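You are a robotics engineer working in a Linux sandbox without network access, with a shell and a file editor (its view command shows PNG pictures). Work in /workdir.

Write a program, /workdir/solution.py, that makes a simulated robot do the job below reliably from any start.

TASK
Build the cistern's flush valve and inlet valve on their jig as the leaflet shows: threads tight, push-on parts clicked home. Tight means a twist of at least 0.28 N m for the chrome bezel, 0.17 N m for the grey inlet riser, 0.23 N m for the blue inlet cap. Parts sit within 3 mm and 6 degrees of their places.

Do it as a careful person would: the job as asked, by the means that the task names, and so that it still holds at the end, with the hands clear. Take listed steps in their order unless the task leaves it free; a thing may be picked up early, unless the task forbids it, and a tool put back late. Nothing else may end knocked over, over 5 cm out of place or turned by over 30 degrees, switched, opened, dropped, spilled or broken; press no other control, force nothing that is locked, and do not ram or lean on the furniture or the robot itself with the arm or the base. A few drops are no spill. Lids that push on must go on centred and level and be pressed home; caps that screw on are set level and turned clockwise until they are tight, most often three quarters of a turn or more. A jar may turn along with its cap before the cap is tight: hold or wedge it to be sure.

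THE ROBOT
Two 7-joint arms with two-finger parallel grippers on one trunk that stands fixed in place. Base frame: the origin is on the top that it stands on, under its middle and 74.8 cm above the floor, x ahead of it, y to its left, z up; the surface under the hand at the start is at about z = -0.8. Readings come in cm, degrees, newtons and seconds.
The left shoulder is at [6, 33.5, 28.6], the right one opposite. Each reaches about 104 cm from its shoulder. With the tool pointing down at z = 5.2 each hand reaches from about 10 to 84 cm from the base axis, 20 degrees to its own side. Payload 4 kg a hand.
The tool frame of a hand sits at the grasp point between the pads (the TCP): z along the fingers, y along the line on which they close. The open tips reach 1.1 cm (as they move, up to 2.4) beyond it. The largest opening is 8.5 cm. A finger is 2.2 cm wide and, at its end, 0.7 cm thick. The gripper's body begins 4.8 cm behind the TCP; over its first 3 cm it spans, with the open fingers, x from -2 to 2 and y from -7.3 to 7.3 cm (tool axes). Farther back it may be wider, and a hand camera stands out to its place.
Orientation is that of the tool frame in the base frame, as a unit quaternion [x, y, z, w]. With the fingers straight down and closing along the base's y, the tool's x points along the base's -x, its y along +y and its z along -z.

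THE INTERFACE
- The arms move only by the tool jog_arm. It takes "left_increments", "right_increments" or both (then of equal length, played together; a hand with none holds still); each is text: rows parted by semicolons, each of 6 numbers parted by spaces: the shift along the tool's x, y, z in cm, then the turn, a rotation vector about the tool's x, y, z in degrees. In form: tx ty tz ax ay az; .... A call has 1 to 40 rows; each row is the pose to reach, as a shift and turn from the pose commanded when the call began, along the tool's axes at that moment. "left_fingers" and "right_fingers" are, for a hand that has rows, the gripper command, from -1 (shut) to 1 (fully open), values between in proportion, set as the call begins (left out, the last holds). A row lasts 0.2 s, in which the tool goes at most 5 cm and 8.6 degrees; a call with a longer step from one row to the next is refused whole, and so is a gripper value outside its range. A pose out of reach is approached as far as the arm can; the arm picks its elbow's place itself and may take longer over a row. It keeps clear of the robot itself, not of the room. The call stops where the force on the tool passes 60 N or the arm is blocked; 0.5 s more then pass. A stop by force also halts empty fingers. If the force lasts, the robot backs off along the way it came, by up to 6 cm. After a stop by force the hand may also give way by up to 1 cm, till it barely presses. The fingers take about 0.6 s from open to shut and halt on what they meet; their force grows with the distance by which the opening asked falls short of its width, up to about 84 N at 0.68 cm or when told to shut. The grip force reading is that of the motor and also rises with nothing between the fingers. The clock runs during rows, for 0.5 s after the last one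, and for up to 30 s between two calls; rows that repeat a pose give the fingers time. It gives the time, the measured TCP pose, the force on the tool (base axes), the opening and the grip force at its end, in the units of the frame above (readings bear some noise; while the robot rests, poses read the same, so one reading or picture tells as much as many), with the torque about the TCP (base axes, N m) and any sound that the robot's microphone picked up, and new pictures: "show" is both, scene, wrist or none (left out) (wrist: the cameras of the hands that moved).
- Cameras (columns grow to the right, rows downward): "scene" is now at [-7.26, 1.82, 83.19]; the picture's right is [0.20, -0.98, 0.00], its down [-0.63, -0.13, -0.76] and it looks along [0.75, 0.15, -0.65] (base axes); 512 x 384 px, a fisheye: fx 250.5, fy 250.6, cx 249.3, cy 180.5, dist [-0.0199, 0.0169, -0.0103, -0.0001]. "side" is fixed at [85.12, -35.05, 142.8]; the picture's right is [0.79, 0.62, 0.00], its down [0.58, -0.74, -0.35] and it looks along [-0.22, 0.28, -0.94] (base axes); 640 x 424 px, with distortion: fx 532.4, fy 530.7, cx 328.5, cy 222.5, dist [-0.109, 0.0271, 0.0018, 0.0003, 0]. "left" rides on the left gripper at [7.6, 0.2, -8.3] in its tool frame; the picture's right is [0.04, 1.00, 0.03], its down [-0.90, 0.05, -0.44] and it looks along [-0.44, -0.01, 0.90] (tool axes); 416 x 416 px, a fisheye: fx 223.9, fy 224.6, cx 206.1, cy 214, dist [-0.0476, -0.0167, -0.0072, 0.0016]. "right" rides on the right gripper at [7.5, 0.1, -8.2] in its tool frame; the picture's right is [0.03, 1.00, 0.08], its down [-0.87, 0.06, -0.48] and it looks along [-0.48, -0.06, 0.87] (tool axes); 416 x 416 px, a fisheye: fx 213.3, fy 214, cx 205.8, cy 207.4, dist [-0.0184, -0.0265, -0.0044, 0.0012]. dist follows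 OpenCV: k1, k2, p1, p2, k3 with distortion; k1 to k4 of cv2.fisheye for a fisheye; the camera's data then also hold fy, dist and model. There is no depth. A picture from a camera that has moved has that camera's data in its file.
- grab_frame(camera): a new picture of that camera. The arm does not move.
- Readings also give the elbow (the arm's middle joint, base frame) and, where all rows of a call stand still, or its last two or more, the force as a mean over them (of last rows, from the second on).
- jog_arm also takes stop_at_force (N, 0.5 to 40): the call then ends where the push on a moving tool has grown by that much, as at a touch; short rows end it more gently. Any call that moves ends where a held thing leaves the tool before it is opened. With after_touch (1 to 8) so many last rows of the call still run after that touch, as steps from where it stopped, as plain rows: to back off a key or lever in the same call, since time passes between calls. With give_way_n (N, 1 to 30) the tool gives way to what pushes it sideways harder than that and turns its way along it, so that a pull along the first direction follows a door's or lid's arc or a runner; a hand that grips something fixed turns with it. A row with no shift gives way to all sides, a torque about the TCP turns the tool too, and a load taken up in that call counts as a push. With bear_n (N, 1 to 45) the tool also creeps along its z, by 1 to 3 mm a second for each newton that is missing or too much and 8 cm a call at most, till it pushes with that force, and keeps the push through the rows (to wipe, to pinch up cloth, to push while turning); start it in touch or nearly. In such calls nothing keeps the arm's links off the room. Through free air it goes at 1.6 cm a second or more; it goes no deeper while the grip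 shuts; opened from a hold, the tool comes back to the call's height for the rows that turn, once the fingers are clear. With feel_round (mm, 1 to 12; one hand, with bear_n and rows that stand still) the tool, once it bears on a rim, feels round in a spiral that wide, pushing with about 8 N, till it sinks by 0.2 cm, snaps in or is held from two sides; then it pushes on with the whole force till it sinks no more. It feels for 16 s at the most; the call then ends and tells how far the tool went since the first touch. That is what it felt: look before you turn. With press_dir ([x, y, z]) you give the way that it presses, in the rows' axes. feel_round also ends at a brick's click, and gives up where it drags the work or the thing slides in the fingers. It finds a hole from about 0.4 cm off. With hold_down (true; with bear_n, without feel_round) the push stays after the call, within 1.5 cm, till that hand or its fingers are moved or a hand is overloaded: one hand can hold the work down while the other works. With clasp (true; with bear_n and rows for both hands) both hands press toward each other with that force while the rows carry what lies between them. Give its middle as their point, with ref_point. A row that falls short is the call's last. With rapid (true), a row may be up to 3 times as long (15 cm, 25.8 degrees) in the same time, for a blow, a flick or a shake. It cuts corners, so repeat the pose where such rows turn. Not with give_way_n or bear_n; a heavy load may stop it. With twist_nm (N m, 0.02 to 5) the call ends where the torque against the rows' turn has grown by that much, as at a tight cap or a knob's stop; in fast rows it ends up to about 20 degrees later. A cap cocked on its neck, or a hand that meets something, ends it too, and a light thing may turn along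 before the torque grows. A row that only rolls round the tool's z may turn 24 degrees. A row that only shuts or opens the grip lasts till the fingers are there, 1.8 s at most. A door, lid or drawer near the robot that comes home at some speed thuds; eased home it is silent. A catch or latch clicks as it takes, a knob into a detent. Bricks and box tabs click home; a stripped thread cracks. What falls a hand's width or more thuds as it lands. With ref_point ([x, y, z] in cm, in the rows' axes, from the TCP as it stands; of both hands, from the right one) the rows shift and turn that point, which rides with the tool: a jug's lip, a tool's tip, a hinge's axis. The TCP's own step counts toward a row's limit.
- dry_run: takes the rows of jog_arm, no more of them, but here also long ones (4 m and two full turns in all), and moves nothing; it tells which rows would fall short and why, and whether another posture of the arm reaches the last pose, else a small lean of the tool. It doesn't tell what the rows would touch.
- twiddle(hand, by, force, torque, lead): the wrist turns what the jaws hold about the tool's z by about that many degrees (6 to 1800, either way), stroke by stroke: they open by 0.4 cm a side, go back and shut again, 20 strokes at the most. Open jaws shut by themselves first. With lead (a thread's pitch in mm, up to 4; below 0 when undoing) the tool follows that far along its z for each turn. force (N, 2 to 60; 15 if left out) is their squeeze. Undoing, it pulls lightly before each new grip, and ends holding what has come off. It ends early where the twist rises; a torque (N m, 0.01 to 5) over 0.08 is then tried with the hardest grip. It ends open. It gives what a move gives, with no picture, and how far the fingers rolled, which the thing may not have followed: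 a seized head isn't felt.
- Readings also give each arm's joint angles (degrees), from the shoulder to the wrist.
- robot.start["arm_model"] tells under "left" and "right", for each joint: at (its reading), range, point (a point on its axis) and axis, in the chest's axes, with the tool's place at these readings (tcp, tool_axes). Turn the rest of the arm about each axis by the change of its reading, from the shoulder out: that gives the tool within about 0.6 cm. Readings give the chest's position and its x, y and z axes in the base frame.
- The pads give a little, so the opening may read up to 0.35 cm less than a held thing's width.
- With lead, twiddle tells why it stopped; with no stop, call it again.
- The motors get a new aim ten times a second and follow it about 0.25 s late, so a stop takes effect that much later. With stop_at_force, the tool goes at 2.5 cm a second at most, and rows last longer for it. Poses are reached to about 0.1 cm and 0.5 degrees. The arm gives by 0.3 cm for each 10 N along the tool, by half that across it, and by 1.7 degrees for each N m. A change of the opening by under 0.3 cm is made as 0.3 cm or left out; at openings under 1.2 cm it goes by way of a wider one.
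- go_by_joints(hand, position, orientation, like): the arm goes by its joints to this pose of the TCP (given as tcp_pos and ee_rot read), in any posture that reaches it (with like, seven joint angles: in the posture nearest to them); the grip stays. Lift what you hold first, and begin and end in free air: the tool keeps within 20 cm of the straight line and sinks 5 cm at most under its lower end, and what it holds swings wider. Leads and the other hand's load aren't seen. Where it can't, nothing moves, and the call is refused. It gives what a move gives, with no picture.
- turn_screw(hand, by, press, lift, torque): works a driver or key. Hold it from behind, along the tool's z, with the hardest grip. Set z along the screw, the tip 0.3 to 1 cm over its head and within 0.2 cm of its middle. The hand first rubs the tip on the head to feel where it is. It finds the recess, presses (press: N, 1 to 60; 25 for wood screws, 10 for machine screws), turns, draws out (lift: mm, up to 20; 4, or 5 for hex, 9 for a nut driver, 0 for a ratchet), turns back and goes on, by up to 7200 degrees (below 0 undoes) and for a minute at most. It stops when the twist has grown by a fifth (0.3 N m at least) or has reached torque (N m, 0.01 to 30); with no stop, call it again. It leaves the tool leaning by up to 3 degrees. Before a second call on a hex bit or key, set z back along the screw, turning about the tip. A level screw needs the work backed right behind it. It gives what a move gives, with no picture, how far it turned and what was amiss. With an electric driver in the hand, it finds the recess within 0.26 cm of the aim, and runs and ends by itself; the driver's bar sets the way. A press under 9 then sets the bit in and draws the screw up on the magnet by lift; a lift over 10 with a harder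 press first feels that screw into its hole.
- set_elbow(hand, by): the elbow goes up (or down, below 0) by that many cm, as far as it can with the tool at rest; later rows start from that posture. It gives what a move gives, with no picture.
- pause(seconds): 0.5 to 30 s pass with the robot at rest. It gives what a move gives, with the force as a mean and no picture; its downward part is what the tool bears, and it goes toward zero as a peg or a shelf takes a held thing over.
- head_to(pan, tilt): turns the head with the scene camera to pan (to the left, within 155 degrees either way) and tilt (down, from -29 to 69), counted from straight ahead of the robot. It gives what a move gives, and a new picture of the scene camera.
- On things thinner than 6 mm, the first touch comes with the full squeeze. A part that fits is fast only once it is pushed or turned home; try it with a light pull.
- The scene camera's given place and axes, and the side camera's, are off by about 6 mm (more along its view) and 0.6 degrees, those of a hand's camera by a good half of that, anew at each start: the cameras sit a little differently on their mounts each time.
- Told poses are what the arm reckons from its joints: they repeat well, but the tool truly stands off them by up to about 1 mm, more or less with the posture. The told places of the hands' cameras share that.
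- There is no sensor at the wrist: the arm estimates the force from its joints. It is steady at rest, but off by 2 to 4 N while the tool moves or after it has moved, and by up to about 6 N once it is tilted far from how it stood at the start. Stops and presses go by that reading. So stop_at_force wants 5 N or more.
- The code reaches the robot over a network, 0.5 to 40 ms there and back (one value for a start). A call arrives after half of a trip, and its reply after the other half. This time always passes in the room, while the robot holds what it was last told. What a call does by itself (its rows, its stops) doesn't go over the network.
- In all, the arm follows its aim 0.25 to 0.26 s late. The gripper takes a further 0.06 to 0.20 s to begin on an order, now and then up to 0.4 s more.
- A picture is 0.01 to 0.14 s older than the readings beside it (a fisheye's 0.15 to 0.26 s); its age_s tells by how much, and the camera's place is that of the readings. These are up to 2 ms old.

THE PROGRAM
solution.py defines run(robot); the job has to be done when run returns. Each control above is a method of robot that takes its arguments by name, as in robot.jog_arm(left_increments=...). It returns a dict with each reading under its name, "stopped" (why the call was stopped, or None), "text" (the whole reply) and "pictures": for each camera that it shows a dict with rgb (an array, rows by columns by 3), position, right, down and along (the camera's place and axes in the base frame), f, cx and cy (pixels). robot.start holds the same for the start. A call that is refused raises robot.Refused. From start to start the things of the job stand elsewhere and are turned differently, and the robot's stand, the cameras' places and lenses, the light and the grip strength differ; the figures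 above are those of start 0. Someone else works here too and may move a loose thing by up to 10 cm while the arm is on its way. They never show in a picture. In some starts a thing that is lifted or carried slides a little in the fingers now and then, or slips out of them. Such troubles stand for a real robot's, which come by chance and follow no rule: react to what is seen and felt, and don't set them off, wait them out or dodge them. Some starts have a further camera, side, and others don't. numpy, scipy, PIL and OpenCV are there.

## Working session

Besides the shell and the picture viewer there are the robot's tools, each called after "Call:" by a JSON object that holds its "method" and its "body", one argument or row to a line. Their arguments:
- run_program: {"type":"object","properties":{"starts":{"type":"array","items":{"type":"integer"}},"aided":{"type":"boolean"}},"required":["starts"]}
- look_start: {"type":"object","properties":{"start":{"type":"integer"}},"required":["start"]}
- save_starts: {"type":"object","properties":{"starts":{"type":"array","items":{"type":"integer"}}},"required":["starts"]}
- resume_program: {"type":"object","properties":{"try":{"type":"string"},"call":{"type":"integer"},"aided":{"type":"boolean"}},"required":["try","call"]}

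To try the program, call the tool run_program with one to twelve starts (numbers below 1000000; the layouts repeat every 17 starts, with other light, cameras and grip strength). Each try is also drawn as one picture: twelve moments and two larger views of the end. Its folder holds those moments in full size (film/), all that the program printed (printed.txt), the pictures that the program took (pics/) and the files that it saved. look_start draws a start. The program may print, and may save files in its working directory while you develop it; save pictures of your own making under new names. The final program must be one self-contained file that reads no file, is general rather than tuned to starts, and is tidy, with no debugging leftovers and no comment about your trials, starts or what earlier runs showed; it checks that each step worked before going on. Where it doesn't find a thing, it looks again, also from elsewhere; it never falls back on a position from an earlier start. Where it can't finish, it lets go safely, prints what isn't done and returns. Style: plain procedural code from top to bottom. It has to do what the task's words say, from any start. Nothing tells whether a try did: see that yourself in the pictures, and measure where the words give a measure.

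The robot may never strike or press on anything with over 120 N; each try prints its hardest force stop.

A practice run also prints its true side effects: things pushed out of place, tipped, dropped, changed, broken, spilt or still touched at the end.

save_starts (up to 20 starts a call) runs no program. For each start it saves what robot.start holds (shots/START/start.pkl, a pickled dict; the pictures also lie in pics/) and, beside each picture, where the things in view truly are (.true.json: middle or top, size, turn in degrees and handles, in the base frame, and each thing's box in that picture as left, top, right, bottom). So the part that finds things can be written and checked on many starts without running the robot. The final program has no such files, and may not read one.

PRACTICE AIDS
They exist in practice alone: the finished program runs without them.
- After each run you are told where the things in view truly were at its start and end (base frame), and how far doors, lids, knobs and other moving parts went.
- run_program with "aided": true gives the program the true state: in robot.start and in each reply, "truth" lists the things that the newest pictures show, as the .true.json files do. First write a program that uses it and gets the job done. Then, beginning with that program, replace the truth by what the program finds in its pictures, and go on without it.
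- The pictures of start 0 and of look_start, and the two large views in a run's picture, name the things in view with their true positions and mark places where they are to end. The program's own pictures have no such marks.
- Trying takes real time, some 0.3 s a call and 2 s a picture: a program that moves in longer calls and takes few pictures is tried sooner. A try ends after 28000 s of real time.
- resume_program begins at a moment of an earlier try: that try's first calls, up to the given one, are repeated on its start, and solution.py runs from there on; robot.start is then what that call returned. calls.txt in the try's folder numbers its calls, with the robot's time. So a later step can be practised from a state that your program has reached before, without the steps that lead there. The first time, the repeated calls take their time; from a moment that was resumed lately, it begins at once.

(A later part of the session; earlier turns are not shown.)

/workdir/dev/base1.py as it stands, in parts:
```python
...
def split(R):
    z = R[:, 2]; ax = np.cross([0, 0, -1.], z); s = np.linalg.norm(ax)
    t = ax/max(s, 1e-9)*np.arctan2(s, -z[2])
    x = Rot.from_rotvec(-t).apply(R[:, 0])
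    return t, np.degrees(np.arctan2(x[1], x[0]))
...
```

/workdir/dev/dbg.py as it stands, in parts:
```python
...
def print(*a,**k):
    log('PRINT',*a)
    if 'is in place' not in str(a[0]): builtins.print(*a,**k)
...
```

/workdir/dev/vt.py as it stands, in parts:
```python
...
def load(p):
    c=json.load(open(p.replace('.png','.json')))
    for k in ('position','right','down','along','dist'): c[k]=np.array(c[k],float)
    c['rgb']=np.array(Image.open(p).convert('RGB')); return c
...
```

```bash
cd /workdir/runs; grep -v "^   " 029_start4/log.txt | grep -n "" | sed -n '/DONE float/,$p' | cut -c1-190 | head -70; echo; grep -n "HEARD" 029_start4/log.txt | cut -c1-200
```

```text
56:DONE float [] t444
57:PRINT The float is in place.
58: sight tower [ 0.01 -0.05  0.02] [-0.3  -0.95  0.  ] score 0.63
59:  TRUTH tower [48.0, -1.0, 2.6] tilt 90 yaw 73.0 [-0.3, 5.4] h-2.78 err [ 0.01  0.02 -0.06]
60: load tower [-6.04  0.03  4.35] moved [-0.05  0.03 -0.01] [0.03 0.1  0.06] score 0.59
61:  TRUTH tower [48.0, -1.0, 2.6] tilt 90 yaw -17.0 [-0.3, 5.5] h-2.78 err [-0.03  0.08 -0.06]
62: load tower [-6.02  0.06  4.36] moved [0.02 0.03 0.01] [-0.01 -0.03 -0.02] score 0.54
63:  TRUTH tower [49.0, 9.0, 7.4] tilt 0 yaw 89.0 [1.7, 13.2] h2.06 err [-0.04 -0.03  0.  ]
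64: sight tower [0.1  0.03 0.01] [0. 0. 1.] score 0.73
65:  TRUTH tower [49.1, 9.0, 5.4] tilt 0 yaw 89.0 [-0.3, 11.2] h0.04 err [ 0.    0.03 -0.03]
66: load tower [-0.01 -0.03  8.73] moved [ 0.01 -0.03 -0.01] [-0.06  0.05  0.  ] score 0.63
67:  TRUTH tower [49.1, 9.1, 5.4] tilt 0 yaw 89.0 [-0.3, 11.2] h0.04 err [-0.02 -0.04 -0.03]
68: load tower [ 0.03 -0.03  8.72] moved [ 0.05 -0.   -0.01] [-0.21  0.11  0.  ] score 0.65
69:  TRUTH tower [47.2, -12.2, 22.0] tilt 0 yaw 79.0 [16.3, 27.8] h16.77 err [ 0.01 -0.01 -0.01]
70: home tower [-0.   -0.05  0.  ] score 0.09
71: at_home tower [0.08 0.   0.15] [-0.65 -0.59 56.99] score 0.69
72:  TRUTH tower [47.2, -12.3, 10.7] tilt 0 yaw 82.0 [4.9, 16.4] h5.38 err [ 0.03  0.02 -0.08]
73: home tower [ 0.04 -0.05 -0.  ] score 0.66
74:  TRUTH tower [47.2, -12.3, 10.5] tilt 0 yaw 82.0 [4.8, 16.3] h5.18 
75:DONE tower ['snap'] t566
76:PRINT The tower is in place.
77: sight bezel [ 0.05 -0.18 -0.  ] [0. 0. 1.] score 0.62
78:  TRUTH bezel [88.3, -21.1, 0.8] tilt 0 yaw 37.0 [-0.3, 1.9] h0.10 err [-0.02 -0.   -0.11]
79: load bezel [-0.79 -0.02  2.46] moved [-0.02 -0.02  0.01] [-0.05 -0.01 -0.02] score 0.50
80:  TRUTH bezel [88.3, -21.1, 0.8] tilt 0 yaw 37.0 [-0.3, 1.9] h0.10 err [-0.04  0.01 -0.13]
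81: load bezel [-0.76 -0.01  2.47] moved [0.02 0.01 0.01] [-0.06 -0.   -0.03] score 0.57
82:  TRUTH bezel [15.0, 8.0, 2.8] tilt 0 yaw -168.0 [1.7, 3.9] h2.12 err [ 0.02 -0.01 -0.11]
83: sight bezel [-0.01 -0.   -0.  ] [0. 0. 1.] score 0.68
84:  TRUTH bezel [15.0, 8.0, 0.8] tilt 0 yaw -168.0 [-0.3, 1.9] h0.10 err [-0.01 -0.   -0.1 ]
85: load bezel [-0.07  0.01  2.68] moved [-0.06  0.01 -0.01] [ 0.14 -0.02 -0.  ] score 0.60
86:  TRUTH bezel [15.0, 8.0, 0.8] tilt 0 yaw -168.0 [-0.3, 1.9] h0.10 err [-0.04 -0.05 -0.1 ]
87: load bezel [-0.13 -0.01  2.69] moved [-0.05 -0.01  0.01] [-0.18 -0.01  0.  ] score 0.49
88:  TRUTH bezel [47.3, -12.2, 19.4] tilt 0 yaw 141.0 [18.3, 20.5] h18.85 err [-0.11 -0.02 -0.08]
89: home bezel [ 0.04  0.01 -0.  ] score 0.68
90: at_home bezel [0.1  0.02 0.42] [-1.83 -1.37 56.95] score 0.59
91:  TRUTH bezel [47.2, -12.3, 16.6] tilt 0 yaw 141.0 [15.5, 17.7] h16.03 err [ 0.09  0.07 -0.06]
92: home bezel [-0.02  0.04 -0.  ] score 0.58
93:PRINT At the bezel: it is not tight yet.
94: home bezel [ 0.05 -0.07 -0.  ] score 0.51
95: home bezel [ 0.03  0.06 -0.  ] score 0.60
96:PRINT At the bezel: it is not tight yet.
97: home bezel [-0.07  0.12  0.  ] score 0.61
98: home bezel [0.03 0.03 0.  ] score 0.60
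99:PRINT At the bezel: it is not tight yet.
100: home bezel [-0.14  0.09  0.  ] score 0.61
101: home bezel [ 0.03 -0.03  0.  ] score 0.65
102:PRINT At the bezel: it is not tight yet.
103: home bezel [-0.14  0.07  0.  ] score 0.61
104: home bezel [0.02 0.05 0.  ] score 0.66
105:PRINT At the bezel: it is not tight yet.
106: home bezel [-0.07  0.06  0.  ] score 0.61
107: home bezel [0.02 0.06 0.  ] score 0.68
108:PRINT At the bezel: it is not tight yet.
109: home bezel [-0.03 -0.05  0.  ] score 0.65
110: home bezel [ 0.    0.04 -0.  ] score 0.68
111:PRINT At the bezel: it is not tight yet.
112: home bezel [-0.01 -0.    0.  ] score 0.63
113: home bezel [ 0.04  0.07 -0.  ] score 0.68
114:PRINT At the bezel: it is not tight yet.
115:PRINT Stopped: no way was found to deal with the bezel. Not done: bezel, ring, button, riser, cup, filter, diaphragm, cap.

173:   bear_down<press<fasten t308 r [ 47.28 -12.28   7.61]  F [-2.3 -0.6 36.4] Tz-0.02 w 3.67 6.7 e[ 66  32 204]  HEARD snap
455:   bear_down<press<fasten t563 r [ 47.28 -12.24  18.72]  F [-2.5 -0.4  7. ] Tz0.06 w 2.11 0.7 e[ 5  7 47]  HEARD snap
529:   go_joints<screw<fasten<fas t645 r [ 47.21 -12.27  17.33]  F [-3.  -0.7  7.1] Tz-0.15 w 5.21 21.4 e[14  2 39]  HEARD pop
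728:   go_joints<screw<fasten<fas t868 r [ 47.11 -12.2   17.1 ]  F [-3.9 -0.4  1.9] Tz0.07 w 5.24 20.0 e[-3  6 16]  HEARD snap
730:   screw<fasten<fasten t871 r [ 47.24 -12.24  17.64]  F [-1.3 -1.4 -0.3] Tz-0.13 w 5.24 19.0 e[ 3 -4 -5]  HEARD pop
```

```bash
cd /workdir/runs; sed -n '440,460p;505,600p' 029_start4/log.txt | cut -c1-150 | sed 's/<fasten<fas[a-z]*//; s/<fasten//g'
```

```text
   wait<look<put_in<build_in< t552 r [ 47.18 -12.35  18.01]  F [-0.3 -0.3 -2.6] Tz-0.27 w 8.47 0.0 e[-2 -5 -4]  
 at_home tower [0.08 0.   0.15] [-0.65 -0.59 56.99] score 0.69
  TRUTH tower [47.2, -12.3, 10.7] tilt 0 yaw 82.0 [4.9, 16.4] h5.38 err [ 0.03  0.02 -0.08]
   back_off<draw_back<put_in t554 r [ 47.15 -12.28  24.9 ]  F [-0.4  0.5 -0.3] Tz-0.18 w 8.47 0.0 e[-5  2 -2]  
   set_fingers<go_over<press< t555 r [ 47.17 -12.28  24.85]  F [-0.5  0.4 -0.3] Tz-0.17 w 8.47 0.1 e[ 2  0 -5]  
   go_joints<route<travel<go_ t556 r [ 47.23 -12.25  22.14]  F [-1.2 -0.5 -0.3] Tz0.08 w 8.47 0.0 e[ 1 -3 -1]  
   wait<look<go_over<press<fa t557 r [ 47.24 -12.27  22.18]  F [-1.4 -0.7 -0.2] Tz0.09 w 8.47 0.1 e[ 2 -5  3]  
 home tower [ 0.04 -0.05 -0.  ] score 0.66
   glide<press t558 r [ 47.25 -12.26  20.71]  F [-0.1 -1.2  0.6] Tz0.19 w 2.11 0.1 e[-1  1  6]  
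   glide<press t558 r [ 47.26 -12.26  19.24]  F [-1.7 -1.2 -2.5] Tz0.06 w 2.11 0.1 e[ 0  1 -1]  
   creep<press t559 r [ 47.27 -12.25  19.1 ]  F [-1.6 -1.  -1.8] Tz0.12 w 2.11 0.2 e[1 2 0]  
   creep<press t560 r [ 47.26 -12.24  18.95]  F [-1.8  0.  -2.5] Tz0.15 w 2.11 0.1 e[0 3 0]  
   creep<press t561 r [ 47.28 -12.24  18.83]  F [-1.2 -0.9  0.7] Tz0.05 w 2.11 0.0 e[2 3 3]  
   creep<press t561 r [ 47.3  -12.23  18.81]  F [-1.6 -1.2  3.3] Tz0.05 w 2.11 0.1 e[ 4  4 16]  
   bear_down<press t562 r [ 47.26 -12.25  18.81]  F [-2.3 -0.9  5.7] Tz0.12 w 2.11 0.2 e[ 2  5 36]  
   bear_down<press t563 r [ 47.28 -12.24  18.72]  F [-2.5 -0.4  7. ] Tz0.06 w 2.11 0.7 e[ 5  7 47]  HEARD snap
   glide<press t564 r [ 47.21 -12.26  19.45]  F [-0.9 -1.2 -3.6] Tz-0.22 w 2.11 0.0 e[-5  1  0]  
   back_off<draw_back<press t565 r [ 47.24 -12.28  22.23]  F [-1.2 -1.6 -1.9] Tz-0.04 w 2.11 0.3 e[-2 -1  8]  
   wait<look<build_in< t566 r [ 47.22 -12.29  22.16]  F [-1.2 -1.7 -1.9] Tz-0.04 w 2.11 0.1 e[0 0 0]  
  TRUTH tower [47.2, -12.3, 10.5] tilt 0 yaw 82.0 [4.8, 16.3] h5.18 
DONE tower ['snap'] t566
   glide<put_in<build_in t620 r [ 47.33 -12.2   19.29] d[-0.02 -0.02  1.57] F [-1.8 -0.1 -1.3] Tz-0.03 w 5.33 70.7 e[-6 -3 -8]  
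   creep<put_in<build_in t621 r [ 47.35 -12.17  19.21] d[0.01 0.   1.49] F [-0.6  0.1 -1.9] Tz0.11 w 5.33 70.8 e[-4  0 -1]  
   creep<put_in<build_in t622 r [ 47.36 -12.17  19.06] d[0.02 0.   1.34] F [-0.3 -0.6 -1.3] Tz0.01 w 5.33 70.1 e[-3  0 -1]  
   creep<put_in<build_in t622 r [ 47.39 -12.15  18.9 ] d[0.05 0.02 1.18] F [ 0.1 -0.2 -0.1] Tz0.01 w 5.33 70.4 e[ 0  2 -2]  
   creep<put_in<build_in t623 r [ 47.38 -12.13  18.83] d[0.03 0.05 1.11] F [-0.4 -0.5 -0.2] Tz-0.01 w 5.33 70.3 e[-1  4  6]  
   creep<put_in<build_in t624 r [ 47.38 -12.13  18.82] d[0.03 0.05 1.1 ] F [-0.9 -0.8  3.4] Tz-0.01 w 5.33 70.6 e[-1  4 20]  
   set_fingers<release<put_in t625 r [ 47.37 -12.13  18.81]  F [-0.5 -0.4 -0.2] Tz-0.02 w 7.15 0.0 e[-2  4 19]  
   release<put_in<build_in t627 r [ 47.41 -12.17  23.17]  F [-0.3 -0.8 -1.6] Tz-0.11 w 7.15 0.1 e[2 0 5]  
   set_fingers<put_in<build_i t628 r [ 47.41 -12.16  23.08]  F [-1.1 -0.8 -0.2] Tz-0.05 w 8.52 0.1 e[ 2  1 -4]  
   wait<look<put_in<build_in< t629 r [ 47.41 -12.16  23.08]  F [-1.2 -0.7 -0.3] Tz-0.06 w 8.52 0.0 e[ 2  1 -4]  
 at_home bezel [0.1  0.02 0.42] [-1.83 -1.37 56.95] score 0.59
  TRUTH bezel [47.2, -12.3, 16.6] tilt 0 yaw 141.0 [15.5, 17.7] h16.03 err [ 0.09  0.07 -0.06]
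   back_off<draw_back<put_in t630 r [ 47.41 -12.16  23.08]  F [-1.2 -0.9 -0.2] Tz-0.06 w 8.52 0.0 e[2 1 0]  
   set_fingers<go_over<screw< t631 r [ 47.41 -12.16  23.08]  F [-1.2 -0.8 -0.3] Tz-0.06 w 8.52 0.1 e[0 0 0]  
   go_joints<route<travel<go_ t634 r [ 47.21 -12.23  22.77]  F [ 0.5 -1.9 -0.8] Tz-0.02 w 8.52 0.1 e[-1 -1  1]  
   wait<look<go_over<screw<fa t636 r [ 47.22 -12.24  22.75]  F [ 0.6 -1.9 -0.7] Tz-0.01 w 8.52 0.0 e[ 0 -2 -1]  
 home bezel [-0.02  0.04 -0.  ] score 0.58
   glide<screw t637 r [ 47.2  -12.17  17.95]  F [-0.1 -0.8  1.3] Tz-0.06 w 6.31 0.0 e[0 2 1]  
   go_joints<screw t638 r [ 47.19 -12.17  17.96]  F [ 0.  -0.8  1.1] Tz-0.07 w 6.31 0.0 e[-1  2  2]  
   set_fingers<screw<f t639 r [ 47.2  -12.17  17.96]  F [ 0.  -1.   0.8] Tz-0.04 w 5.33 16.0 e[0 2 2]  
   bear_down<screw t640 r [ 47.22 -12.16  17.96]  F [-1.7 -1.8  8.2] Tz-0.06 w 5.33 16.1 e[ 2  3 42]  
   bear_down<screw t640 r [ 47.23 -12.16  17.8 ]  F [-2.  -3.4 11.5] Tz0.03 w 5.28 16.9 e[ 8  6 66]  
   bear_down<screw t641 r [ 47.21 -12.18  17.66]  F [-2.7  0.3 10.3] Tz-0.11 w 5.28 16.0 e[14 11 72]  
   go_joints<screw t643 r [ 47.25 -12.19  17.37]  F [-1.7 -1.4  7.8] Tz-0.10 w 5.21 12.5 e[18 10 43]  
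   go_joints<screw t645 r [ 47.21 -12.27  17.33]  F [-3.  -0.7  7.1] Tz-0.15 w 5.21 21.4 e[14  2 39]  HEARD pop
   go_joints<screw t647 r [ 47.18 -12.31  17.2 ]  F [-0.7 -2.8  4.5] Tz-0.12 w 5.21 21.3 e[11 -2 26]  
   go_joints<screw t649 r [ 47.19 -12.3   17.19]  F [ 1.  -3.1  4.1] Tz0.03 w 5.21 20.8 e[12 -1 25]  
   go_joints<screw t651 r [ 47.15 -12.29  17.19]  F [-1.6 -2.6  2.8] Tz-0.15 w 5.21 21.1 e[ 8  0 25]  
   go_joints<screw t653 r [ 47.14 -12.3   17.17]  F [ 0.9 -2.5  3.4] Tz-0.08 w 5.21 21.3 e[ 7 -1 23]  
   screw t653 r [ 47.14 -12.2   17.61]  F [-0.8 -2.2 -0.6] Tz-0.19 w 5.21 21.4 e[-3  1 -8]  
   set_fingers<screw<f t654 r [ 47.15 -12.21  17.72]  F [-0.7 -1.5 -2.2] Tz-0.14 w 6.36 0.0 e[-2  0  3]  
   back_off<draw_back<screw t656 r [ 47.18 -12.2   22.85]  F [-0.9 -1.9 -1.8] Tz-0.15 w 6.36 0.2 e[1 1 9]  
PRINT At the bezel: it is not tight yet.
   back_off<draw_back<recover t656 r [ 47.19 -12.2   22.77]  F [-0.3 -1.4 -2.1] Tz-0.10 w 6.36 0.0 e[ 1  0 -8]  
   set_fingers<go_over<press< t658 r [ 47.18 -12.2   22.76]  F [-0.1 -1.5 -2.1] Tz-0.11 w 8.52 0.1 e[-1  0 -1]  
   go_joints<route<travel<go_ t658 r [ 47.24 -12.22  22.91]  F [ 0.2 -2.  -1.4] Tz-0.07 w 8.52 0.1 e[2 0 1]  
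   wait<look<go_over<press<fa t659 r [ 47.24 -12.23  22.91]  F [ 0.1 -1.9 -1.5] Tz-0.07 w 8.52 0.1 e[ 2 -1  1]  
 home bezel [ 0.05 -0.07 -0.  ] score 0.51
   glide<press t661 r [ 47.23 -12.29  21.39]  F [-2.6 -1.2 -2.7] Tz-0.12 w 4.51 0.0 e[-4  0 -1]  
   glide<press t661 r [ 47.32 -12.28  20.02]  F [-2.5 -1.8 -1.1] Tz-0.08 w 4.51 0.0 e[5 1 2]  
   creep<press t662 r [ 47.32 -12.27  19.91]  F [-1.2 -1.6  0.3] Tz-0.01 w 4.51 0.1 e[5 2 6]  
   creep<press t663 r [ 47.31 -12.32  19.9 ]  F [-0.6 -1.3  2.5] Tz0.04 w 4.51 0.1 e[ 4 -3 20]  
   bear_down<press t663 r [ 47.36 -12.29  19.87]  F [-1.2 -1.6  5.5] Tz0.02 w 4.56 0.9 e[ 7 -3 37]  
   bear_down<press t664 r [ 47.32 -12.22  19.76]  F [-1.3 -1.8 10.1] Tz0.07 w 4.56 1.2 e[ 6  3 46]  
   bear_down<press t665 r [ 47.31 -12.23  19.75]  F [-2.2 -1.4 12.5] Tz-0.10 w 4.56 2.6 e[ 5  7 65]  
   bear_down<press t666 r [ 47.32 -12.23  19.75]  F [-2.7 -1.6 14.7] Tz-0.08 w 4.56 2.6 e[ 8 10 85]  
   bear_down<press t666 r [ 47.35 -12.22  19.74]  F [-1.7 -2.2 18. ] Tz-0.11 w 4.6 4.0 e[ 15  15 104]  
   bear_down<press t667 r [ 47.32 -12.23  19.73]  F [-1.4 -1.6 20.2] Tz-0.12 w 4.6 4.6 e[ 15  20 123]  
   bear_down<press t668 r [ 47.33 -12.23  19.73]  F [-2.8 -2.1 24.6] Tz-0.12 w 4.6 5.5 e[ 17  24 143]  
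   bear_down<press t668 r [ 47.35 -12.22  19.73]  F [-3.6 -2.6 27.9] Tz-0.12 w 4.63 6.4 e[ 24  29 163]  
   bear_down<press t669 r [ 47.33 -12.24  19.72]  F [-4.1 -1.8 31.7] Tz-0.14 w 4.63 8.2 e[ 30  34 182]  
   bear_down<press t670 r [ 47.29 -12.26  19.71]  F [-4.  -0.1 33.4] Tz-0.13 w 4.68 10.2 e[ 34  36 201]  
   bear_down<press t671 r [ 47.29 -12.25  19.74]  F [-4.2  0.7 36.9] Tz-0.19 w 4.51 10.6 e[ 39  35 224]  
   bear_down<press t672 r [ 47.31 -12.25  19.73]  F [-3.2 -1.2 40.7] Tz-0.18 w 4.51 10.8 e[ 46  31 243]  
   bear_down<press t672 r [ 47.29 -12.24  19.73]  F [-2.7 -2.2 43.7] Tz-0.16 w 4.51 12.5 e[ 49  34 263]  
   bear_down<press t673 r [ 47.29 -12.26  19.72]  F [-4.2 -0.8 47.3] Tz-0.18 w 4.56 12.4 e[ 50  36 282]  
   bear_down<press t674 r [ 47.31 -12.24  19.72]  F [-2.9 -1.  50.9] Tz-0.22 w 4.56 14.0 e[ 58  38 302]  
   glide<press t676 r [ 47.28 -12.31  20.19]  F [-2.5 -0.5 -1.4] Tz-0.04 w 4.68 0.2 e[0 0 0] the held thing left the tool; the commanded pose i
   glide<glide t677 r [ 47.27 -12.28  20.18]  F [-2.2 -1.2 -1.4] Tz-0.03 w 4.68 0.0 e[ 0  1 -2]  
   back_off<draw_back<press t678 r [ 47.28 -12.27  22.88]  F [-2.1 -0.6 -0.9] Tz-0.07 w 4.68 0.1 e[ 1  2 -2]  
   set_fingers<go_over<screw< t679 r [ 47.28 -12.28  22.88]  F [-2.1 -0.6 -0.9] Tz-0.07 w 8.52 0.0 e[ 0 -1  0]  
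   go_joints<route<travel<go_ t683 r [ 47.27 -12.27  22.82]  F [-0.3 -1.9 -0.2] Tz-0.22 w 8.52 0.1 e[2 0 0]  
   go_joints<route<travel<go_ t688 r [ 47.22 -12.2   22.81]  F [-2.  -0.9 -2.3] Tz-0.16 w 8.52 0.0 e[0 2 5]  
   wait<look<go_over<screw<fa t689 r [ 47.22 -12.2   22.81]  F [-2.  -1.  -2.4] Tz-0.16 w 8.52 0.0 e[0 2 5]  
 home bezel [ 0.03  0.06 -0.  ] score 0.60
   glide<screw t690 r [ 47.23 -12.17  17.95]  F [ 0.  -1.2  0.7] Tz0.00 w 6.31 0.1 e[-2 -1  1]  
   go_joints<screw t691 r [ 47.22 -12.21  17.94]  F [-0.4 -0.9  0.9] Tz0.00 w 6.31 0.0 e[-3 -5  0]  
   set_fingers<screw<f t692 r [ 47.23 -12.21  17.95]  F [-0.6 -0.9  1.1] Tz-0.01 w 5.33 17.5 e[-2 -5  1]  
   bear_down<screw t693 r [ 47.25 -12.2   17.94]  F [-2.1 -1.8  8.4] Tz0.00 w 5.33 17.4 e[ 0 -4 40]  
   bear_down<screw t693 r [ 47.27 -12.17  17.83]  F [-1.6 -2.9 13.4] Tz0.06 w 5.33 19.0 e[ 8  2 69]  
   bear_down<screw t694 r [ 47.27 -12.17  17.72]  F [-0.6  0.2 13.5] Tz0.02 w 5.33 18.1 e[14 10 78]  
   go_joints<screw t696 r [ 47.31 -12.19  17.55]  F [ 0.5  0.4 10.9] Tz-0.30 w 5.33 17.0 e[18  8 61]  
   go_joints<screw t698 r [ 47.33 -12.23  17.46]  F [ 0.7 -3.5  5.9] Tz-0.21 w 5.33 16.0 e[20  4 52]  
   go_joints<screw t700 r [ 47.27 -12.31  17.41]  F [-1.  -2.4  7.4] Tz-0.10 w 5.33 16.3 e[14 -4 47]  
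   go_joints<screw t702 r [ 47.24 -12.34  17.38]  F [-2.8 -2.7  6.9] Tz0.00 w 5.33 16.0 e[11 -7 44]  
   go_joints<screw t704 r [ 47.22 -12.35  17.37]  F [-1.4 -1.8  6.1] Tz-0.04 w 5.28 15.8 e[ 9 -8 43]  
   go_joints<screw t706 r [ 47.18 -12.34  17.36]  F [-2.6 -3.3  6.9] Tz-0.20 w 5.28 16.6 e[ 5 -7 42]  
   screw t706 r [ 47.23 -12.23  17.63]  F [-1.5 -3.5 -1.6] Tz-0.23 w 5.28 16.1 e[ 1 -4 -6]  
   set_fingers<screw<f t708 r [ 47.25 -12.15  17.72]  F [-0.5 -1.5 -2. ] Tz-0.28 w 6.31 0.1 e[3 4 3]  
   back_off<draw_back<screw t709 r [ 47.17 -12.18  22.81]  F [ 0.2 -2.8 -2.3] Tz-0.10 w 6.31 0.1 e[-5  1  5]  
PRINT At the bezel: it is not tight yet.
   back_off<draw_back<recover t710 r [ 47.21 -12.17  22.74]  F [ 0.3 -3.2 -1.9] Tz-0.09 w 6.31 0.1 e[ 4  1 -7]  
   set_fingers<go_over<press< t711 r [ 47.2  -12.18  22.73]  F [ 0.4 -3.2 -2. ] Tz-0.09 w 8.52 0.0 e[-1 -1 -1]  
   go_joints<route<travel<go_ t712 r [ 47.26 -12.23  22.91]  F [-0.4 -3.8 -1.6] Tz-0.09 w 8.52 0.1 e[ 4 -1  1]  
   wait<look<go_over<press<fa t713 r [ 47.26 -12.23  22.87]  F [-0.5 -3.8 -1.6] Tz-0.09 w 8.52 0.1 e[ 4 -1 -3]  
 home bezel [-0.07  0.12  0.  ] score 0.61
   glide<press t714 r [ 47.16 -12.1   21.38]  F [-0.6 -1.5 -0.4] Tz-0.15 w 4.51 0.1 e[ 1  0 -2]  
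   glide<press t715 r [ 47.17 -12.14  19.95]  F [-1.4 -3.5 -0.2] Tz-0.08 w 4.51 0.1 e[ 2 -4 -5]  
   creep<press t715 r [ 47.15 -12.14  19.84]  F [-1.3 -2.7 -0.4] Tz-0.09 w 4.51 0.1 e[ 0 -4 -1]  
   creep<press t716 r [ 47.16 -12.13  19.83]  F [-1.3 -3.2  1.7] Tz-0.08 w 4.51 0.2 e[ 1 -3 13]  
   bear_down<press t717 r [ 47.19 -12.12  19.81]  F [-1.6 -3.4  5.4] Tz-0.08 w 4.51 0.4 e[ 4 -4 31]  
   bear_down<press t717 r [ 47.15 -12.05  19.72]  F [-0.6 -1.   6.3] Tz-0.05 w 4.56 1.2 e[ 3  2 42]  
   bear_down<press t718 r [ 47.17 -12.04  19.71]  F [-2.6 -1.9 10.3] Tz-0.04 w 4.56 2.2 e[ 3  0 61]  
   bear_down<press t719 r [ 47.16 -12.03  19.71]  F [-1.3 -4.1 13.1] Tz-0.04 w 4.56 2.8 e[ 6  2 81]  
   bear_down<press t720 r [ 47.14 -12.07  19.7 ]  F [-3.8 -3.1 17.9] Tz0.02 w 4.6 4.1 e[  4   4 100]  
   bear_down<press t720 r [ 47.16 -12.06  19.7 ]  F [-3.1 -2.8 21.8] Tz0.06 w 4.6 5.0 e[ 11   7 120]  
```

```bash
cd /workdir/runs; sed -n '712,735p' 029_start4/log.txt | cut -c1-150 | sed 's/<fasten<fas[a-z]*//; s/<fasten//g'; cat > /workdir/dev/tt.py <<'E'
import sys,glob,pickle
run=sys.argv[1]; names=sys.argv[2].split(','); a=int(sys.argv[3]) if len(sys.argv)>3 else 0; b=int(sys.argv[4]) if len(sys.argv)>4 else 999
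for f in sorted(glob.glob(f'/workdir/runs/{run}/v*.pkl'))[a:b]:
    c=pickle.load(open(f,'rb')); o=[]
    for t in c['truth'] or []:
        if any(n in t['name'] for n in names): o.append('%s %s t%s y%s'%(t['name'].split()[-1],t['centre'],t.get('tilt'),t.get('yaw')))
    print(f.split('/')[-1][:-4],'t%.0f'%c['read']['clock'],' | '.join(o))
E
python3 /workdir/dev/tt.py 029_start4 tower,bezel,seat 48
```

```text
   back_off<draw_back<press t842 r [ 47.05 -12.12  22.96]  F [-1.2 -1.6 -2.5] Tz-0.20 w 4.68 0.1 e[-3  3  6]  
   set_fingers<go_over<screw< t843 r [ 47.06 -12.12  22.93]  F [-1.5 -1.3 -2.2] Tz-0.21 w 8.47 0.0 e[ 1  0 -3]  
   go_joints<route<travel<go_ t848 r [ 47.17 -12.18  22.83]  F [-1.   0.  -1.3] Tz-0.24 w 8.47 0.1 e[ 2  4 -1]  
   go_joints<route<travel<go_ t852 r [ 47.22 -12.26  22.73]  F [-2.1 -2.   1.1] Tz0.04 w 8.47 0.1 e[ 0 -4 -3]  
   wait<look<go_over<screw<fa t853 r [ 47.22 -12.26  22.73]  F [-1.9 -2.   1. ] Tz0.05 w 8.47 0.0 e[ 0 -4 -3]  
 home bezel [0.02 0.05 0.  ] score 0.66
   glide<screw t855 r [ 47.16 -12.19  17.92]  F [-2.2 -2.1 -0.3] Tz0.01 w 6.4 0.0 e[-8 -2 -2]  
   go_joints<screw t855 r [ 47.17 -12.19  17.97]  F [-2.2 -2.1 -0.4] Tz0.00 w 6.4 0.0 e[-7 -2  3]  
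   set_fingers<screw<f t856 r [ 47.18 -12.19  17.97]  F [-1.9 -2.3 -0.1] Tz0.01 w 5.33 14.5 e[-6 -2  3]  
   bear_down<screw t857 r [ 47.26 -12.17  17.95]  F [-2.9 -3.5  6.3] Tz0.00 w 5.33 14.3 e[ 2  1 41]  
   bear_down<screw t858 r [ 47.25 -12.19  17.78]  F [-1.6 -3.3 11.4] Tz0.05 w 5.33 15.8 e[ 8  4 64]  
   bear_down<screw t859 r [ 47.25 -12.16  17.62]  F [-1.3 -2.2 11.4] Tz0.05 w 5.33 15.1 e[11 10 68]  
   go_joints<screw t860 r [ 47.28 -12.17  17.45]  F [-1.2 -2.3  8.4] Tz0.05 w 5.33 13.6 e[14  9 51]  
   go_joints<screw t862 r [ 47.28 -12.18  17.38]  F [-0.7 -1.9  7.1] Tz0.01 w 5.33 13.7 e[14  8 44]  
   go_joints<screw t864 r [ 47.26 -12.28  17.32]  F [-1.2 -1.4  5.3] Tz0.01 w 5.33 13.7 e[12 -2 38]  
   go_joints<screw t866 r [ 47.22 -12.28  17.28]  F [-2.8 -1.5  3.9] Tz-0.21 w 5.33 12.8 e[ 8 -2 34]  
   go_joints<screw t868 r [ 47.11 -12.2   17.1 ]  F [-3.9 -0.4  1.9] Tz0.07 w 5.24 20.0 e[-3  6 16]  HEARD snap
   go_joints<screw t870 r [ 47.14 -12.18  17.11]  F [-0.4  0.7  2.9] Tz0.09 w 5.24 19.8 e[ 0  8 17]  
   screw t871 r [ 47.24 -12.24  17.64]  F [-1.3 -1.4 -0.3] Tz-0.13 w 5.24 19.0 e[ 3 -4 -5]  HEARD pop
   set_fingers<screw<f t872 r [ 47.24 -12.16  17.73]  F [-2.  -1.7 -1.7] Tz-0.27 w 6.36 0.0 e[3 4 4]  
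   back_off<draw_back<screw t873 r [ 47.2  -12.21  22.81]  F [-0.9 -0.6 -0.9] Tz-0.15 w 6.36 0.0 e[-1 -1  5]  
PRINT At the bezel: it is not tight yet.
   back_off<draw_back<recover t874 r [ 47.21 -12.23  22.76]  F [-0.5 -0.4 -1.1] Tz-0.13 w 6.36 0.1 e[ 1 -2 -5]  
   set_fingers<go_over<press< t876 r [ 47.21 -12.23  22.76]  F [-0.6 -0.5 -1.1] Tz-0.12 w 8.52 0.0 e[0 0 0]  
v048_done-tower t566 seat [47.2, -12.3, 3.2] t0 y-170.0 | tower [47.2, -12.3, 10.5] t0 y82.0 | bezel [88.3, -21.1, 0.8] t0 y37.0
v049_pick-bezel t573 seat [47.2, -12.3, 3.2] t0 y-170.0 | tower [47.2, -12.3, 10.5] t0 y82.0 | bezel [88.3, -21.1, 0.8] t0 y37.0
v050_pick-bezel t578 seat [47.2, -12.3, 3.2] t0 y-170.0 | tower [47.2, -12.3, 10.5] t0 y82.0 | bezel [88.3, -21.1, 0.8] t0 y37.0
v051_setdown-bezel t590 seat [47.2, -12.3, 3.2] t0 y-170.0 | tower [47.2, -12.3, 10.5] t0 y82.0 | bezel [15.0, 8.0, 2.8] t0 y-168.0
v052_pick-bezel t604 seat [47.2, -12.3, 3.2] t0 y-170.0 | tower [47.2, -12.3, 10.5] t0 y82.0 | bezel [15.0, 8.0, 0.8] t0 y-168.0
v053_pick-bezel t610 seat [47.2, -12.3, 3.2] t0 y-170.0 | tower [47.2, -12.3, 10.5] t0 y82.0 | bezel [15.0, 8.0, 0.8] t0 y-168.0
v054_putin-bezel t619 seat [47.2, -12.3, 3.2] t0 y-170.0 | tower [47.2, -12.3, 10.5] t0 y82.0 | bezel [47.3, -12.2, 19.4] t0 y141.0
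v055_putin-bezel t629 seat [47.2, -12.3, 3.2] t0 y-170.0 | tower [47.2, -12.3, 10.5] t0 y82.0 | bezel [47.2, -12.3, 16.6] t0 y141.0
v056_goover-bezel t636 seat [47.2, -12.3, 3.2] t0 y-170.0 | tower [47.2, -12.3, 10.5] t0 y82.0 | bezel [47.2, -12.3, 16.6] t0 y141.0
v057_goover-bezel t659 seat [47.2, -12.3, 3.2] t0 y-170.0 | tower [47.2, -12.3, 10.7] t0 y62.0 | bezel [47.2, -12.3, 16.7] t0 y-4.0
v058_goover-bezel t689 seat [47.2, -12.3, 3.2] t0 y-170.0 | tower [47.2, -12.3, 10.5] t0 y62.0 | bezel [47.2, -12.3, 16.5] t0 y-4.0
v059_goover-bezel t713 seat [47.2, -12.3, 3.2] t0 y-170.0 | tower [47.2, -12.3, 10.7] t0 y56.0 | bezel [47.2, -12.3, 16.6] t0 y-156.0
v060_goover-bezel t742 seat [47.2, -12.3, 3.2] t0 y-170.0 | tower [47.2, -12.3, 10.5] t0 y56.0 | bezel [47.2, -12.3, 16.5] t0 y-156.0
v061_goover-bezel t768 seat [47.2, -12.3, 3.2] t0 y-170.0 | tower [47.2, -12.3, 10.7] t0 y48.0 | bezel [47.2, -12.3, 16.5] t0 y56.0
v062_goover-bezel t798 seat [47.2, -12.3, 3.2] t0 y-170.0 | tower [47.2, -12.3, 10.5] t0 y48.0 | bezel [47.2, -12.3, 16.4] t0 y55.0
v063_goover-bezel t823 seat [47.2, -12.3, 3.2] t0 y-170.0 | tower [47.2, -12.3, 10.7] t0 y47.0 | bezel [47.2, -12.3, 16.5] t0 y-93.0
v064_goover-bezel t853 seat [47.2, -12.3, 3.2] t0 y-170.0 | tower [47.2, -12.2, 10.5] t0 y47.0 | bezel [47.2, -12.2, 16.3] t0 y-93.0
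v065_goover-bezel t877 seat [47.2, -12.3, 3.2] t0 y-170.0 | tower [47.2, -12.2, 10.7] t0 y20.0 | bezel [47.2, -12.2, 16.4] t0 y109.0
v066_goover-bezel t907 seat [47.2, -12.3, 3.2] t0 y-170.0 | tower [47.2, -12.2, 10.5] t0 y20.0 | bezel [47.2, -12.2, 16.3] t0 y109.0
v067_goover-bezel t931 seat [47.2, -12.3, 3.2] t0 y-170.0 | tower [47.2, -12.3, 10.7] t0 y12.0 | bezel [47.2, -12.3, 16.4] t0 y-47.0
v068_goover-bezel t962 seat [47.2, -12.3, 3.2] t0 y-170.0 | tower [47.2, -12.3, 10.5] t0 y12.0 | bezel [47.2, -12.3, 16.2] t0 y-47.0
v069_goover-bezel t986 seat [47.2, -12.3, 3.2] t0 y-170.0 | tower [47.2, -12.3, 10.7] t0 y-85.0 | bezel [47.2, -12.3, 16.3] t0 y165.0
v070_goover-bezel t1018 seat [47.2, -12.3, 3.2] t0 y-170.0 | tower [47.2, -12.3, 10.5] t0 y-85.0 | bezel [47.2, -12.3, 16.2] t0 y165.0
```

```bash
cd /workdir/runs; grep -n "HEARD" 029_start5/log.txt 029_start14/log.txt 02[4-7]*/log.txt | cut -c1-170 | sed 's/<fasten<fas[a-z]*//; s/<fasten//g; s/.log.txt//'; python3 /workdir/dev/tt.py 029_start5 riser 70
```

```text
029_start5:186:   bear_down<press t332 r [ 49.38 -13.78   7.31]  F [ 2.  -4.1 11.1] Tz0.08 w 3.73 1.3 e[ 8  1 53]  HEARD snap
029_start5:487:   bear_down<press t612 r [ 49.47 -13.65  18.18]  F [-0.3 -4.9 13.6] Tz0.00 w 2.07 0.4 e[15  5 70]  HEARD snap
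029_start5:565:   go_joints<screw t710 r [ 49.36 -13.78  17.5 ]  F [-2.8 -7.1 17.9] Tz-0.02 w 5.24 20.7 e[16  9 95]  HEARD pop
029_start5:572:   set_fingers<screw<f t721 r [ 49.35 -13.81  17.31]  F [ 2.  -3.8 -0.3] Tz0.05 w 6.28 0.3 e[ 2 -1  1]  HEARD snap
029_start5:691:   bear_down<press t875 r [ 49.28 -13.77  20.  ]  F [-1.6 -5.  39.4] Tz0.13 w 2.76 4.8 e[ 62  23 245]  HEARD snap
029_start14:169:   bear_down<press t308 l [44.06 -7.54  7.08]  F [-2.4 -1.9 36.1] Tz0.07 w 3.68 9.4 e[ 46 -94 260]  HEARD snap
029_start14:483:   bear_down<press t597 r [44.38 -7.46 18.1 ]  F [-0.8  0.9 27.9] Tz-0.16 w 2.09 1.2 e[ 37  23 163]  HEARD snap
029_start14:534:   go_joints<screw t646 r [44.32 -7.47 17.39]  F [-1.9  0.6 17.5] Tz-0.09 w 5.19 21.0 e[ 17   9 102]  HEARD pop
029_start14:541:   set_fingers<screw<f t659 r [44.29 -7.51 17.33]  F [-0.7 -0.4 -0.3] Tz-0.21 w 6.32 0.1 e[ 3 -4 21]  HEARD snap
029_start14:703:   bear_down<press t896 r [44.33 -7.52 19.93]  F [-2.   0.5 37.1] Tz-0.11 w 2.81 3.7 e[ 47  23 213]  HEARD snap
029_start14:724:   go_joints<route<travel<put t918 r [38.13 -0.11 19.98] d[-6.08  7.4  -0.03] F [-0.6  0.4 -0.5] Tz-0.12 w 0.93 0.1 e[0 0 0] the held thing left t
024_start3:33:   _run_code t609 r [33.77 -2.69 18.11]  F [-5.7 -4.  24.9] Tz0.09 w 5.28 67.2 e[-5  3 99]  HEARD pop
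024_start3:38:   set_fingers<_run_code t621 r [33.84 -2.73 18.07]  F [-1.1  0.5  2.5] Tz0.07 w 6.12 0.0 e[0 0 0]  HEARD snap
026_start3:44:   go_joints<screw t621 r [33.81 -2.68 17.93]  F [-4.6 -4.8 25.5] Tz0.12 w 5.32 72.0 e[ -1   2 109]  HEARD pop
026_start3:60:   set_fingers<screw<f t641 r [33.84 -2.73 17.86]  F [-1.1  0.1  0.9] Tz0.28 w 6.4 0.1 e[ 2 -3 22]  HEARD snap
026_start3:312:   press t988 r [33.87 -2.7  20.57]  F [ 0.  -0.8 29.1] Tz0.14 w 2.79 2.9 e[ 22  25 141]  HEARD snap
026_start3:797:   set_fingers<release<put_in t1505 l [ 34.1  -12.77  18.59]  F [-0.4  1.6  1.4] Tz-0.18 w 3.81 0.0 e[ 0  0 -1]  HEARD thud
027_start1:177:   creep<press t324 l [30.3  -1.71  6.84]  F [0.  1.5 7.1] Tz0.07 w 3.56 0.1 e[ 4 -3 18]  HEARD snap
027_start1:223:   go_joints<route<travel<clo t388 r [12.38 -3.35 19.79]  F [-1.1 -0.1 -0.3] Tz-0.01 w 8.51 0.1 e[-3  0 -4]  HEARD thud
027_start1:435:   go_joints<route<travel<ove t598 l [39.67 18.45 48.48]  F [-0.7 -0.7  2.6] Tz0.03 w 8.51 0.1 e[-4  2 -1]  HEARD thud
027_start14:166:   bear_down<press t303 l [44.13 -7.5   7.09]  F [-1.7  1.4 38.2] Tz0.07 w 3.71 13.5 e[ 59 -70 262]  HEARD snap
027_start14:1167:   go_joints<route<travel<clo t1201 l [ 25.87 -13.93  18.  ]  F [-0.3 -0.7 -0.1] Tz-0.18 w 8.53 0.1 e[-2  0  0]  HEARD thud
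027_start5:408:   bear_down<press t527 r [ 49.36 -13.74   7.29]  F [ 0.7 -5.4 11. ] Tz0.03 w 3.75 1.8 e[ 4  5 53]  HEARD snap
v070_putin-button t941 riser [21.5, -19.1, 7.9] t0 y169.0
v071_pick-riser t954 riser [21.5, -19.1, 7.9] t0 y169.0
v072_pick-riser t960 riser [21.5, -19.1, 7.9] t0 y169.0
v073_putin-riser t966 riser [40.3, -11.9, 11.1] t0 y-106.0
v074_putin-riser t979 riser [40.3, -12.0, 8.5] t0 y-106.0
v075_goover-riser t986 riser [40.3, -12.0, 8.5] t0 y-106.0
v076_goover-riser t1357 riser [40.3, -12.0, 8.5] t0 y-103.0
v077_goover-riser t1727 riser [40.3, -12.0, 8.5] t0 y-103.0
v078_goover-riser t2097 riser [40.3, -12.0, 8.5] t0 y-103.0
v079_goover-riser t2466 riser [40.3, -12.0, 8.5] t0 y-103.0
v080_goover-riser t2838 riser [40.3, -12.0, 8.5] t0 y-103.0
v081_goover-riser t3210 riser [40.3, -12.0, 8.5] t0 y-103.0
v082_goover-riser t3581 riser [40.3, -12.0, 8.5] t0 y-103.0
```

```bash
cd /workdir/runs; n=$(grep -n " home riser" 029_start5/log.txt | head -1 | cut -d: -f1); sed -n "$((n-2)),$((n+50))p" 029_start5/log.txt | cut -c1-150 | sed 's/<fasten<fas[a-z]*//; s/<fasten//g'
```

```text
 load riser [ 0.03  0.01 12.68] moved [0.09 0.01 0.  ] [ 0.03 -0.01  0.  ] score 0.47
  TRUTH riser [40.3, -11.9, 11.1] tilt 0 yaw -106.0 [4.7, 17.6] h5.33 err [ 0.02 -0.06  0.03]
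 home riser [ 0.02  0.01 -0.  ] score 0.58
   glide<insert<put_in t968 l [ 40.14 -11.93  15.71] d[-0.06 -0.02  1.58] F [ 1.5  0.1 -0.7] Tz-0.04 w 2.05 87.0 e[-7  0 -7]  
   glide<insert<put_in t968 l [ 40.15 -11.95  15.77] d[-0.05 -0.04  1.64] F [ 1.5  0.3 -0.8] Tz-0.06 w 2.05 87.0 e[-6 -2 -1]  
   creep<<genexpr><insert t969 l [ 40.15 -11.93  15.66] d[-0.05 -0.02  1.53] F [ 1.9  0.3 -0.4] Tz-0.07 w 2.05 86.6 e[-6  0  3]  
   creep<<genexpr><insert t970 l [ 40.2  -11.97  15.47] d[-0.   -0.06  1.34] F [ 1.4 -0.2 -0.4] Tz0.02 w 2.05 87.2 e[-1 -4 -1]  
   creep<<genexpr><insert t970 l [ 40.17 -11.96  15.36] d[-0.03 -0.05  1.23] F [ 1.4 -0.3 -0.6] Tz-0.01 w 2.05 87.0 e[-4 -3  3]  
   creep<<genexpr><insert t971 l [ 40.22 -11.93  15.19] d[ 0.02 -0.02  1.06] F [ 1.2 -0.6 -0.4] Tz-0.01 w 2.05 87.3 e[1 0 1]  
   creep<<genexpr><insert t972 l [ 40.2  -11.93  15.05] d[-0.   -0.02  0.92] F [ 1.2 -0.3 -0.7] Tz0.03 w 2.05 87.2 e[-1  0  2]  
   creep<<genexpr><insert t972 l [ 40.22 -11.97  14.91] d[ 0.02 -0.06  0.78] F [ 1.  -0.7 -0.7] Tz0.14 w 2.05 87.3 e[ 1 -4  3]  
   creep<<genexpr><insert t973 l [ 40.22 -11.98  14.72] d[ 0.02 -0.07  0.59] F [ 1.4 -1.3 -2.6] Tz0.03 w 2.05 87.4 e[ 1 -5 -1]  
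   creep<<genexpr><insert t974 l [ 40.22 -11.99  14.72] d[ 0.02 -0.08  0.59] F [ 0.7 -0.2  1.2] Tz0.03 w 2.05 87.5 e[ 1 -6 14]  
   back_off<put_in<build_in t974 l [ 40.22 -11.99  14.72] d[ 0.02 -0.08  0.59] F [ 1.1 -0.8 -0.3] Tz0.03 w 2.05 87.2 e[ 1 -6  0]  
   set_fingers<release<put_in t976 l [ 40.22 -11.99  14.72]  F [ 0.9 -0.5 -0.8] Tz0.03 w 3.8 0.5 e[0 0 0]  
   release<put_in<build_in t977 l [ 40.2  -11.93  19.24]  F [-0.4 -0.5 -1.2] Tz-0.30 w 3.8 0.0 e[-2  6  2]  
   set_fingers<put_in<build_i t978 l [ 40.21 -11.94  19.23]  F [-0.4 -0.6 -1. ] Tz-0.27 w 8.49 0.0 e[-1  5  1]  
   wait<look<put_in<build_in< t979 l [ 40.21 -11.95  19.24]  F [-0.4 -0.5 -1.1] Tz-0.27 w 8.49 0.2 e[-1  4  2]  
 at_home riser [ 0.02 -0.07  0.58] [ 0.03  0.16 57.  ] score 0.59
  TRUTH riser [40.3, -12.0, 8.5] tilt 0 yaw -106.0 [2.0, 14.9] h2.67 err [-0.   -0.03 -0.03]
   back_off<draw_back<put_in t980 l [ 40.21 -11.95  19.24]  F [-0.5 -0.4 -1.1] Tz-0.27 w 8.49 0.0 e[-1  4  0]  
   set_fingers<go_over<screw< t981 l [ 40.21 -11.94  19.24]  F [-0.5 -0.6 -1. ] Tz-0.27 w 8.49 0.0 e[0 1 0]  
   go_joints<route<travel<go_ t984 l [ 40.3  -11.95  20.25]  F [ 0.7 -1.4 -0.6] Tz-0.09 w 8.49 0.1 e[ 3  3 -2]  
   wait<look<go_over<screw<fa t986 l [ 40.29 -11.97  20.26]  F [ 0.8 -1.3 -0.7] Tz-0.08 w 8.49 0.1 e[ 2  1 -1]  
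 home riser [-0.04 -0.06 -0.  ] score 0.43
   glide<screw t987 l [ 40.26 -12.06  14.43]  F [ 0.4 -0.2 -1.4] Tz0.02 w 2.99 0.4 e[ 2 -1  2]  
   go_joints<screw t988 l [ 40.26 -12.06  14.46]  F [ 0.3 -0.2 -1.3] Tz0.01 w 2.99 0.4 e[ 2 -1  5]  
   set_fingers<screw<f t989 l [ 40.3  -12.03  14.46]  F [ 0.5 -0.3 -1.5] Tz0.06 w 2.05 47.5 e[6 2 5]  
   bear_down<screw t990 l [ 40.3  -12.04  14.46]  F [-0.7  2.6  5.2] Tz0.03 w 2.05 47.5 e[ 6  1 45]  
   bear_down<screw t991 l [ 40.3  -12.03  14.46]  F [-0.7  2.1 10.8] Tz0.04 w 2.05 48.1 e[ 8 -6 85]  
   bear_down<screw t991 l [ 40.3  -12.03  14.46]  F [-1.5  1.7 13.8] Tz0.06 w 2.05 47.1 e[ 11 -12 105]  
   go_joints<screw t993 l [ 40.37 -12.03  14.42]  F [ 2.1  1.3 13.8] Tz-0.76 w 2.05 46.6 e[ 18 -12 101]  
   go_joints<screw t995 l [ 40.35 -12.    14.34]  F [ 0.1  3.1 14.5] Tz-0.69 w 2.05 45.4 e[16 -9 93]  
   go_joints<screw t997 l [ 40.22 -12.01  14.32]  F [-0.9  2.3 12.5] Tz-0.71 w 2.05 46.1 e[  3 -10  91]  
   go_joints<screw t999 l [ 40.32 -11.9   14.28]  F [ 0.5  3.7 13.1] Tz-0.81 w 2.05 47.5 e[13  1 87]  
   go_joints<screw t1001 l [ 40.22 -12.23  14.27]  F [-1.5 -0.6 11.4] Tz-0.84 w 2.05 47.4 e[  3 -32  86]  
   go_joints<screw t1003 l [ 40.35 -12.4   14.24]  F [ 4.2 -5.8  8.5] Tz-0.86 w 2.05 47.1 e[ 16 -49  83]  
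   screw t1004 l [ 40.35 -12.4   14.24]  F [ 5.  -6.8 -0.9] Tz-0.82 w 2.05 47.2 e[ 12 -39   8]  
   set_fingers<screw<f t1005 l [ 40.35 -12.41  14.23]  F [ 0.1 -0.4 -0.7] Tz-0.25 w 2.92 0.4 e[ 12 -40   7]  
   go_joints<screw t1010 l [ 40.33 -12.23  14.31]  F [ 0.7 -0.8 -0.2] Tz-0.14 w 2.92 0.3 e[ 2  0 -1]  
   go_joints<screw t1014 l [ 40.25 -12.04  14.4 ]  F [ 0.3  0.3 -2.1] Tz-0.11 w 2.92 0.2 e[ 1  1 -1]  
   set_fingers<screw<f t1015 l [ 40.29 -12.01  14.42]  F [ 0.8  2.8 -1.8] Tz-0.09 w 2.05 47.8 e[5 4 1]  
   bear_down<screw t1016 l [ 40.29 -12.01  14.42]  F [-0.5  3.   4.2] Tz-0.08 w 2.05 47.4 e[ 4 -2 41]  
   bear_down<screw t1017 l [ 40.29 -12.    14.42]  F [-0.6  2.4  9.7] Tz-0.08 w 2.05 47.2 e[ 6 -8 81]  
   bear_down<screw t1017 l [ 40.29 -12.    14.42]  F [-1.1  3.2 13. ] Tz-0.08 w 2.05 47.1 e[  8 -13 101]  
   go_joints<screw t1019 l [ 40.55 -12.09  14.4 ]  F [ 4.4  0.3 13.2] Tz-1.01 w 2.05 46.6 e[ 34 -22  99]  
   go_joints<screw t1021 l [ 40.28 -11.98  14.36]  F [-0.2  2.5 12.3] Tz-0.65 w 2.05 45.5 e[  7 -11  95]  
   go_joints<screw t1023 l [ 40.36 -11.93  14.34]  F [ 0.8  3.1 12.2] Tz-0.85 w 2.05 46.4 e[15 -6 93]  
   go_joints<screw t1025 l [ 40.15 -12.17  14.31]  F [-2.7  0.4 12.1] Tz-0.77 w 2.05 47.0 e[ -6 -30  90]  
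   go_joints<screw t1027 l [ 40.15 -12.46  14.3 ]  F [-0.4 -5.4 10.3] Tz-0.75 w 2.05 47.4 e[ -6 -59  89]  
   go_joints<screw t1029 l [ 40.37 -12.42  14.28]  F [ 2.5 -7.4 10.1] Tz-0.87 w 2.05 47.4 e[ 16 -55  87]  
   screw t1030 l [ 40.37 -12.42  14.28]  F [ 4.9 -7.6 -0.6] Tz-0.85 w 2.05 47.4 e[ 14 -42  12]  
   set_fingers<screw<f t1032 l [ 40.37 -12.43  14.28]  F [ 0.4 -1.8 -0.6] Tz-0.23 w 2.92 0.1 e[ 14 -43  12]  
```

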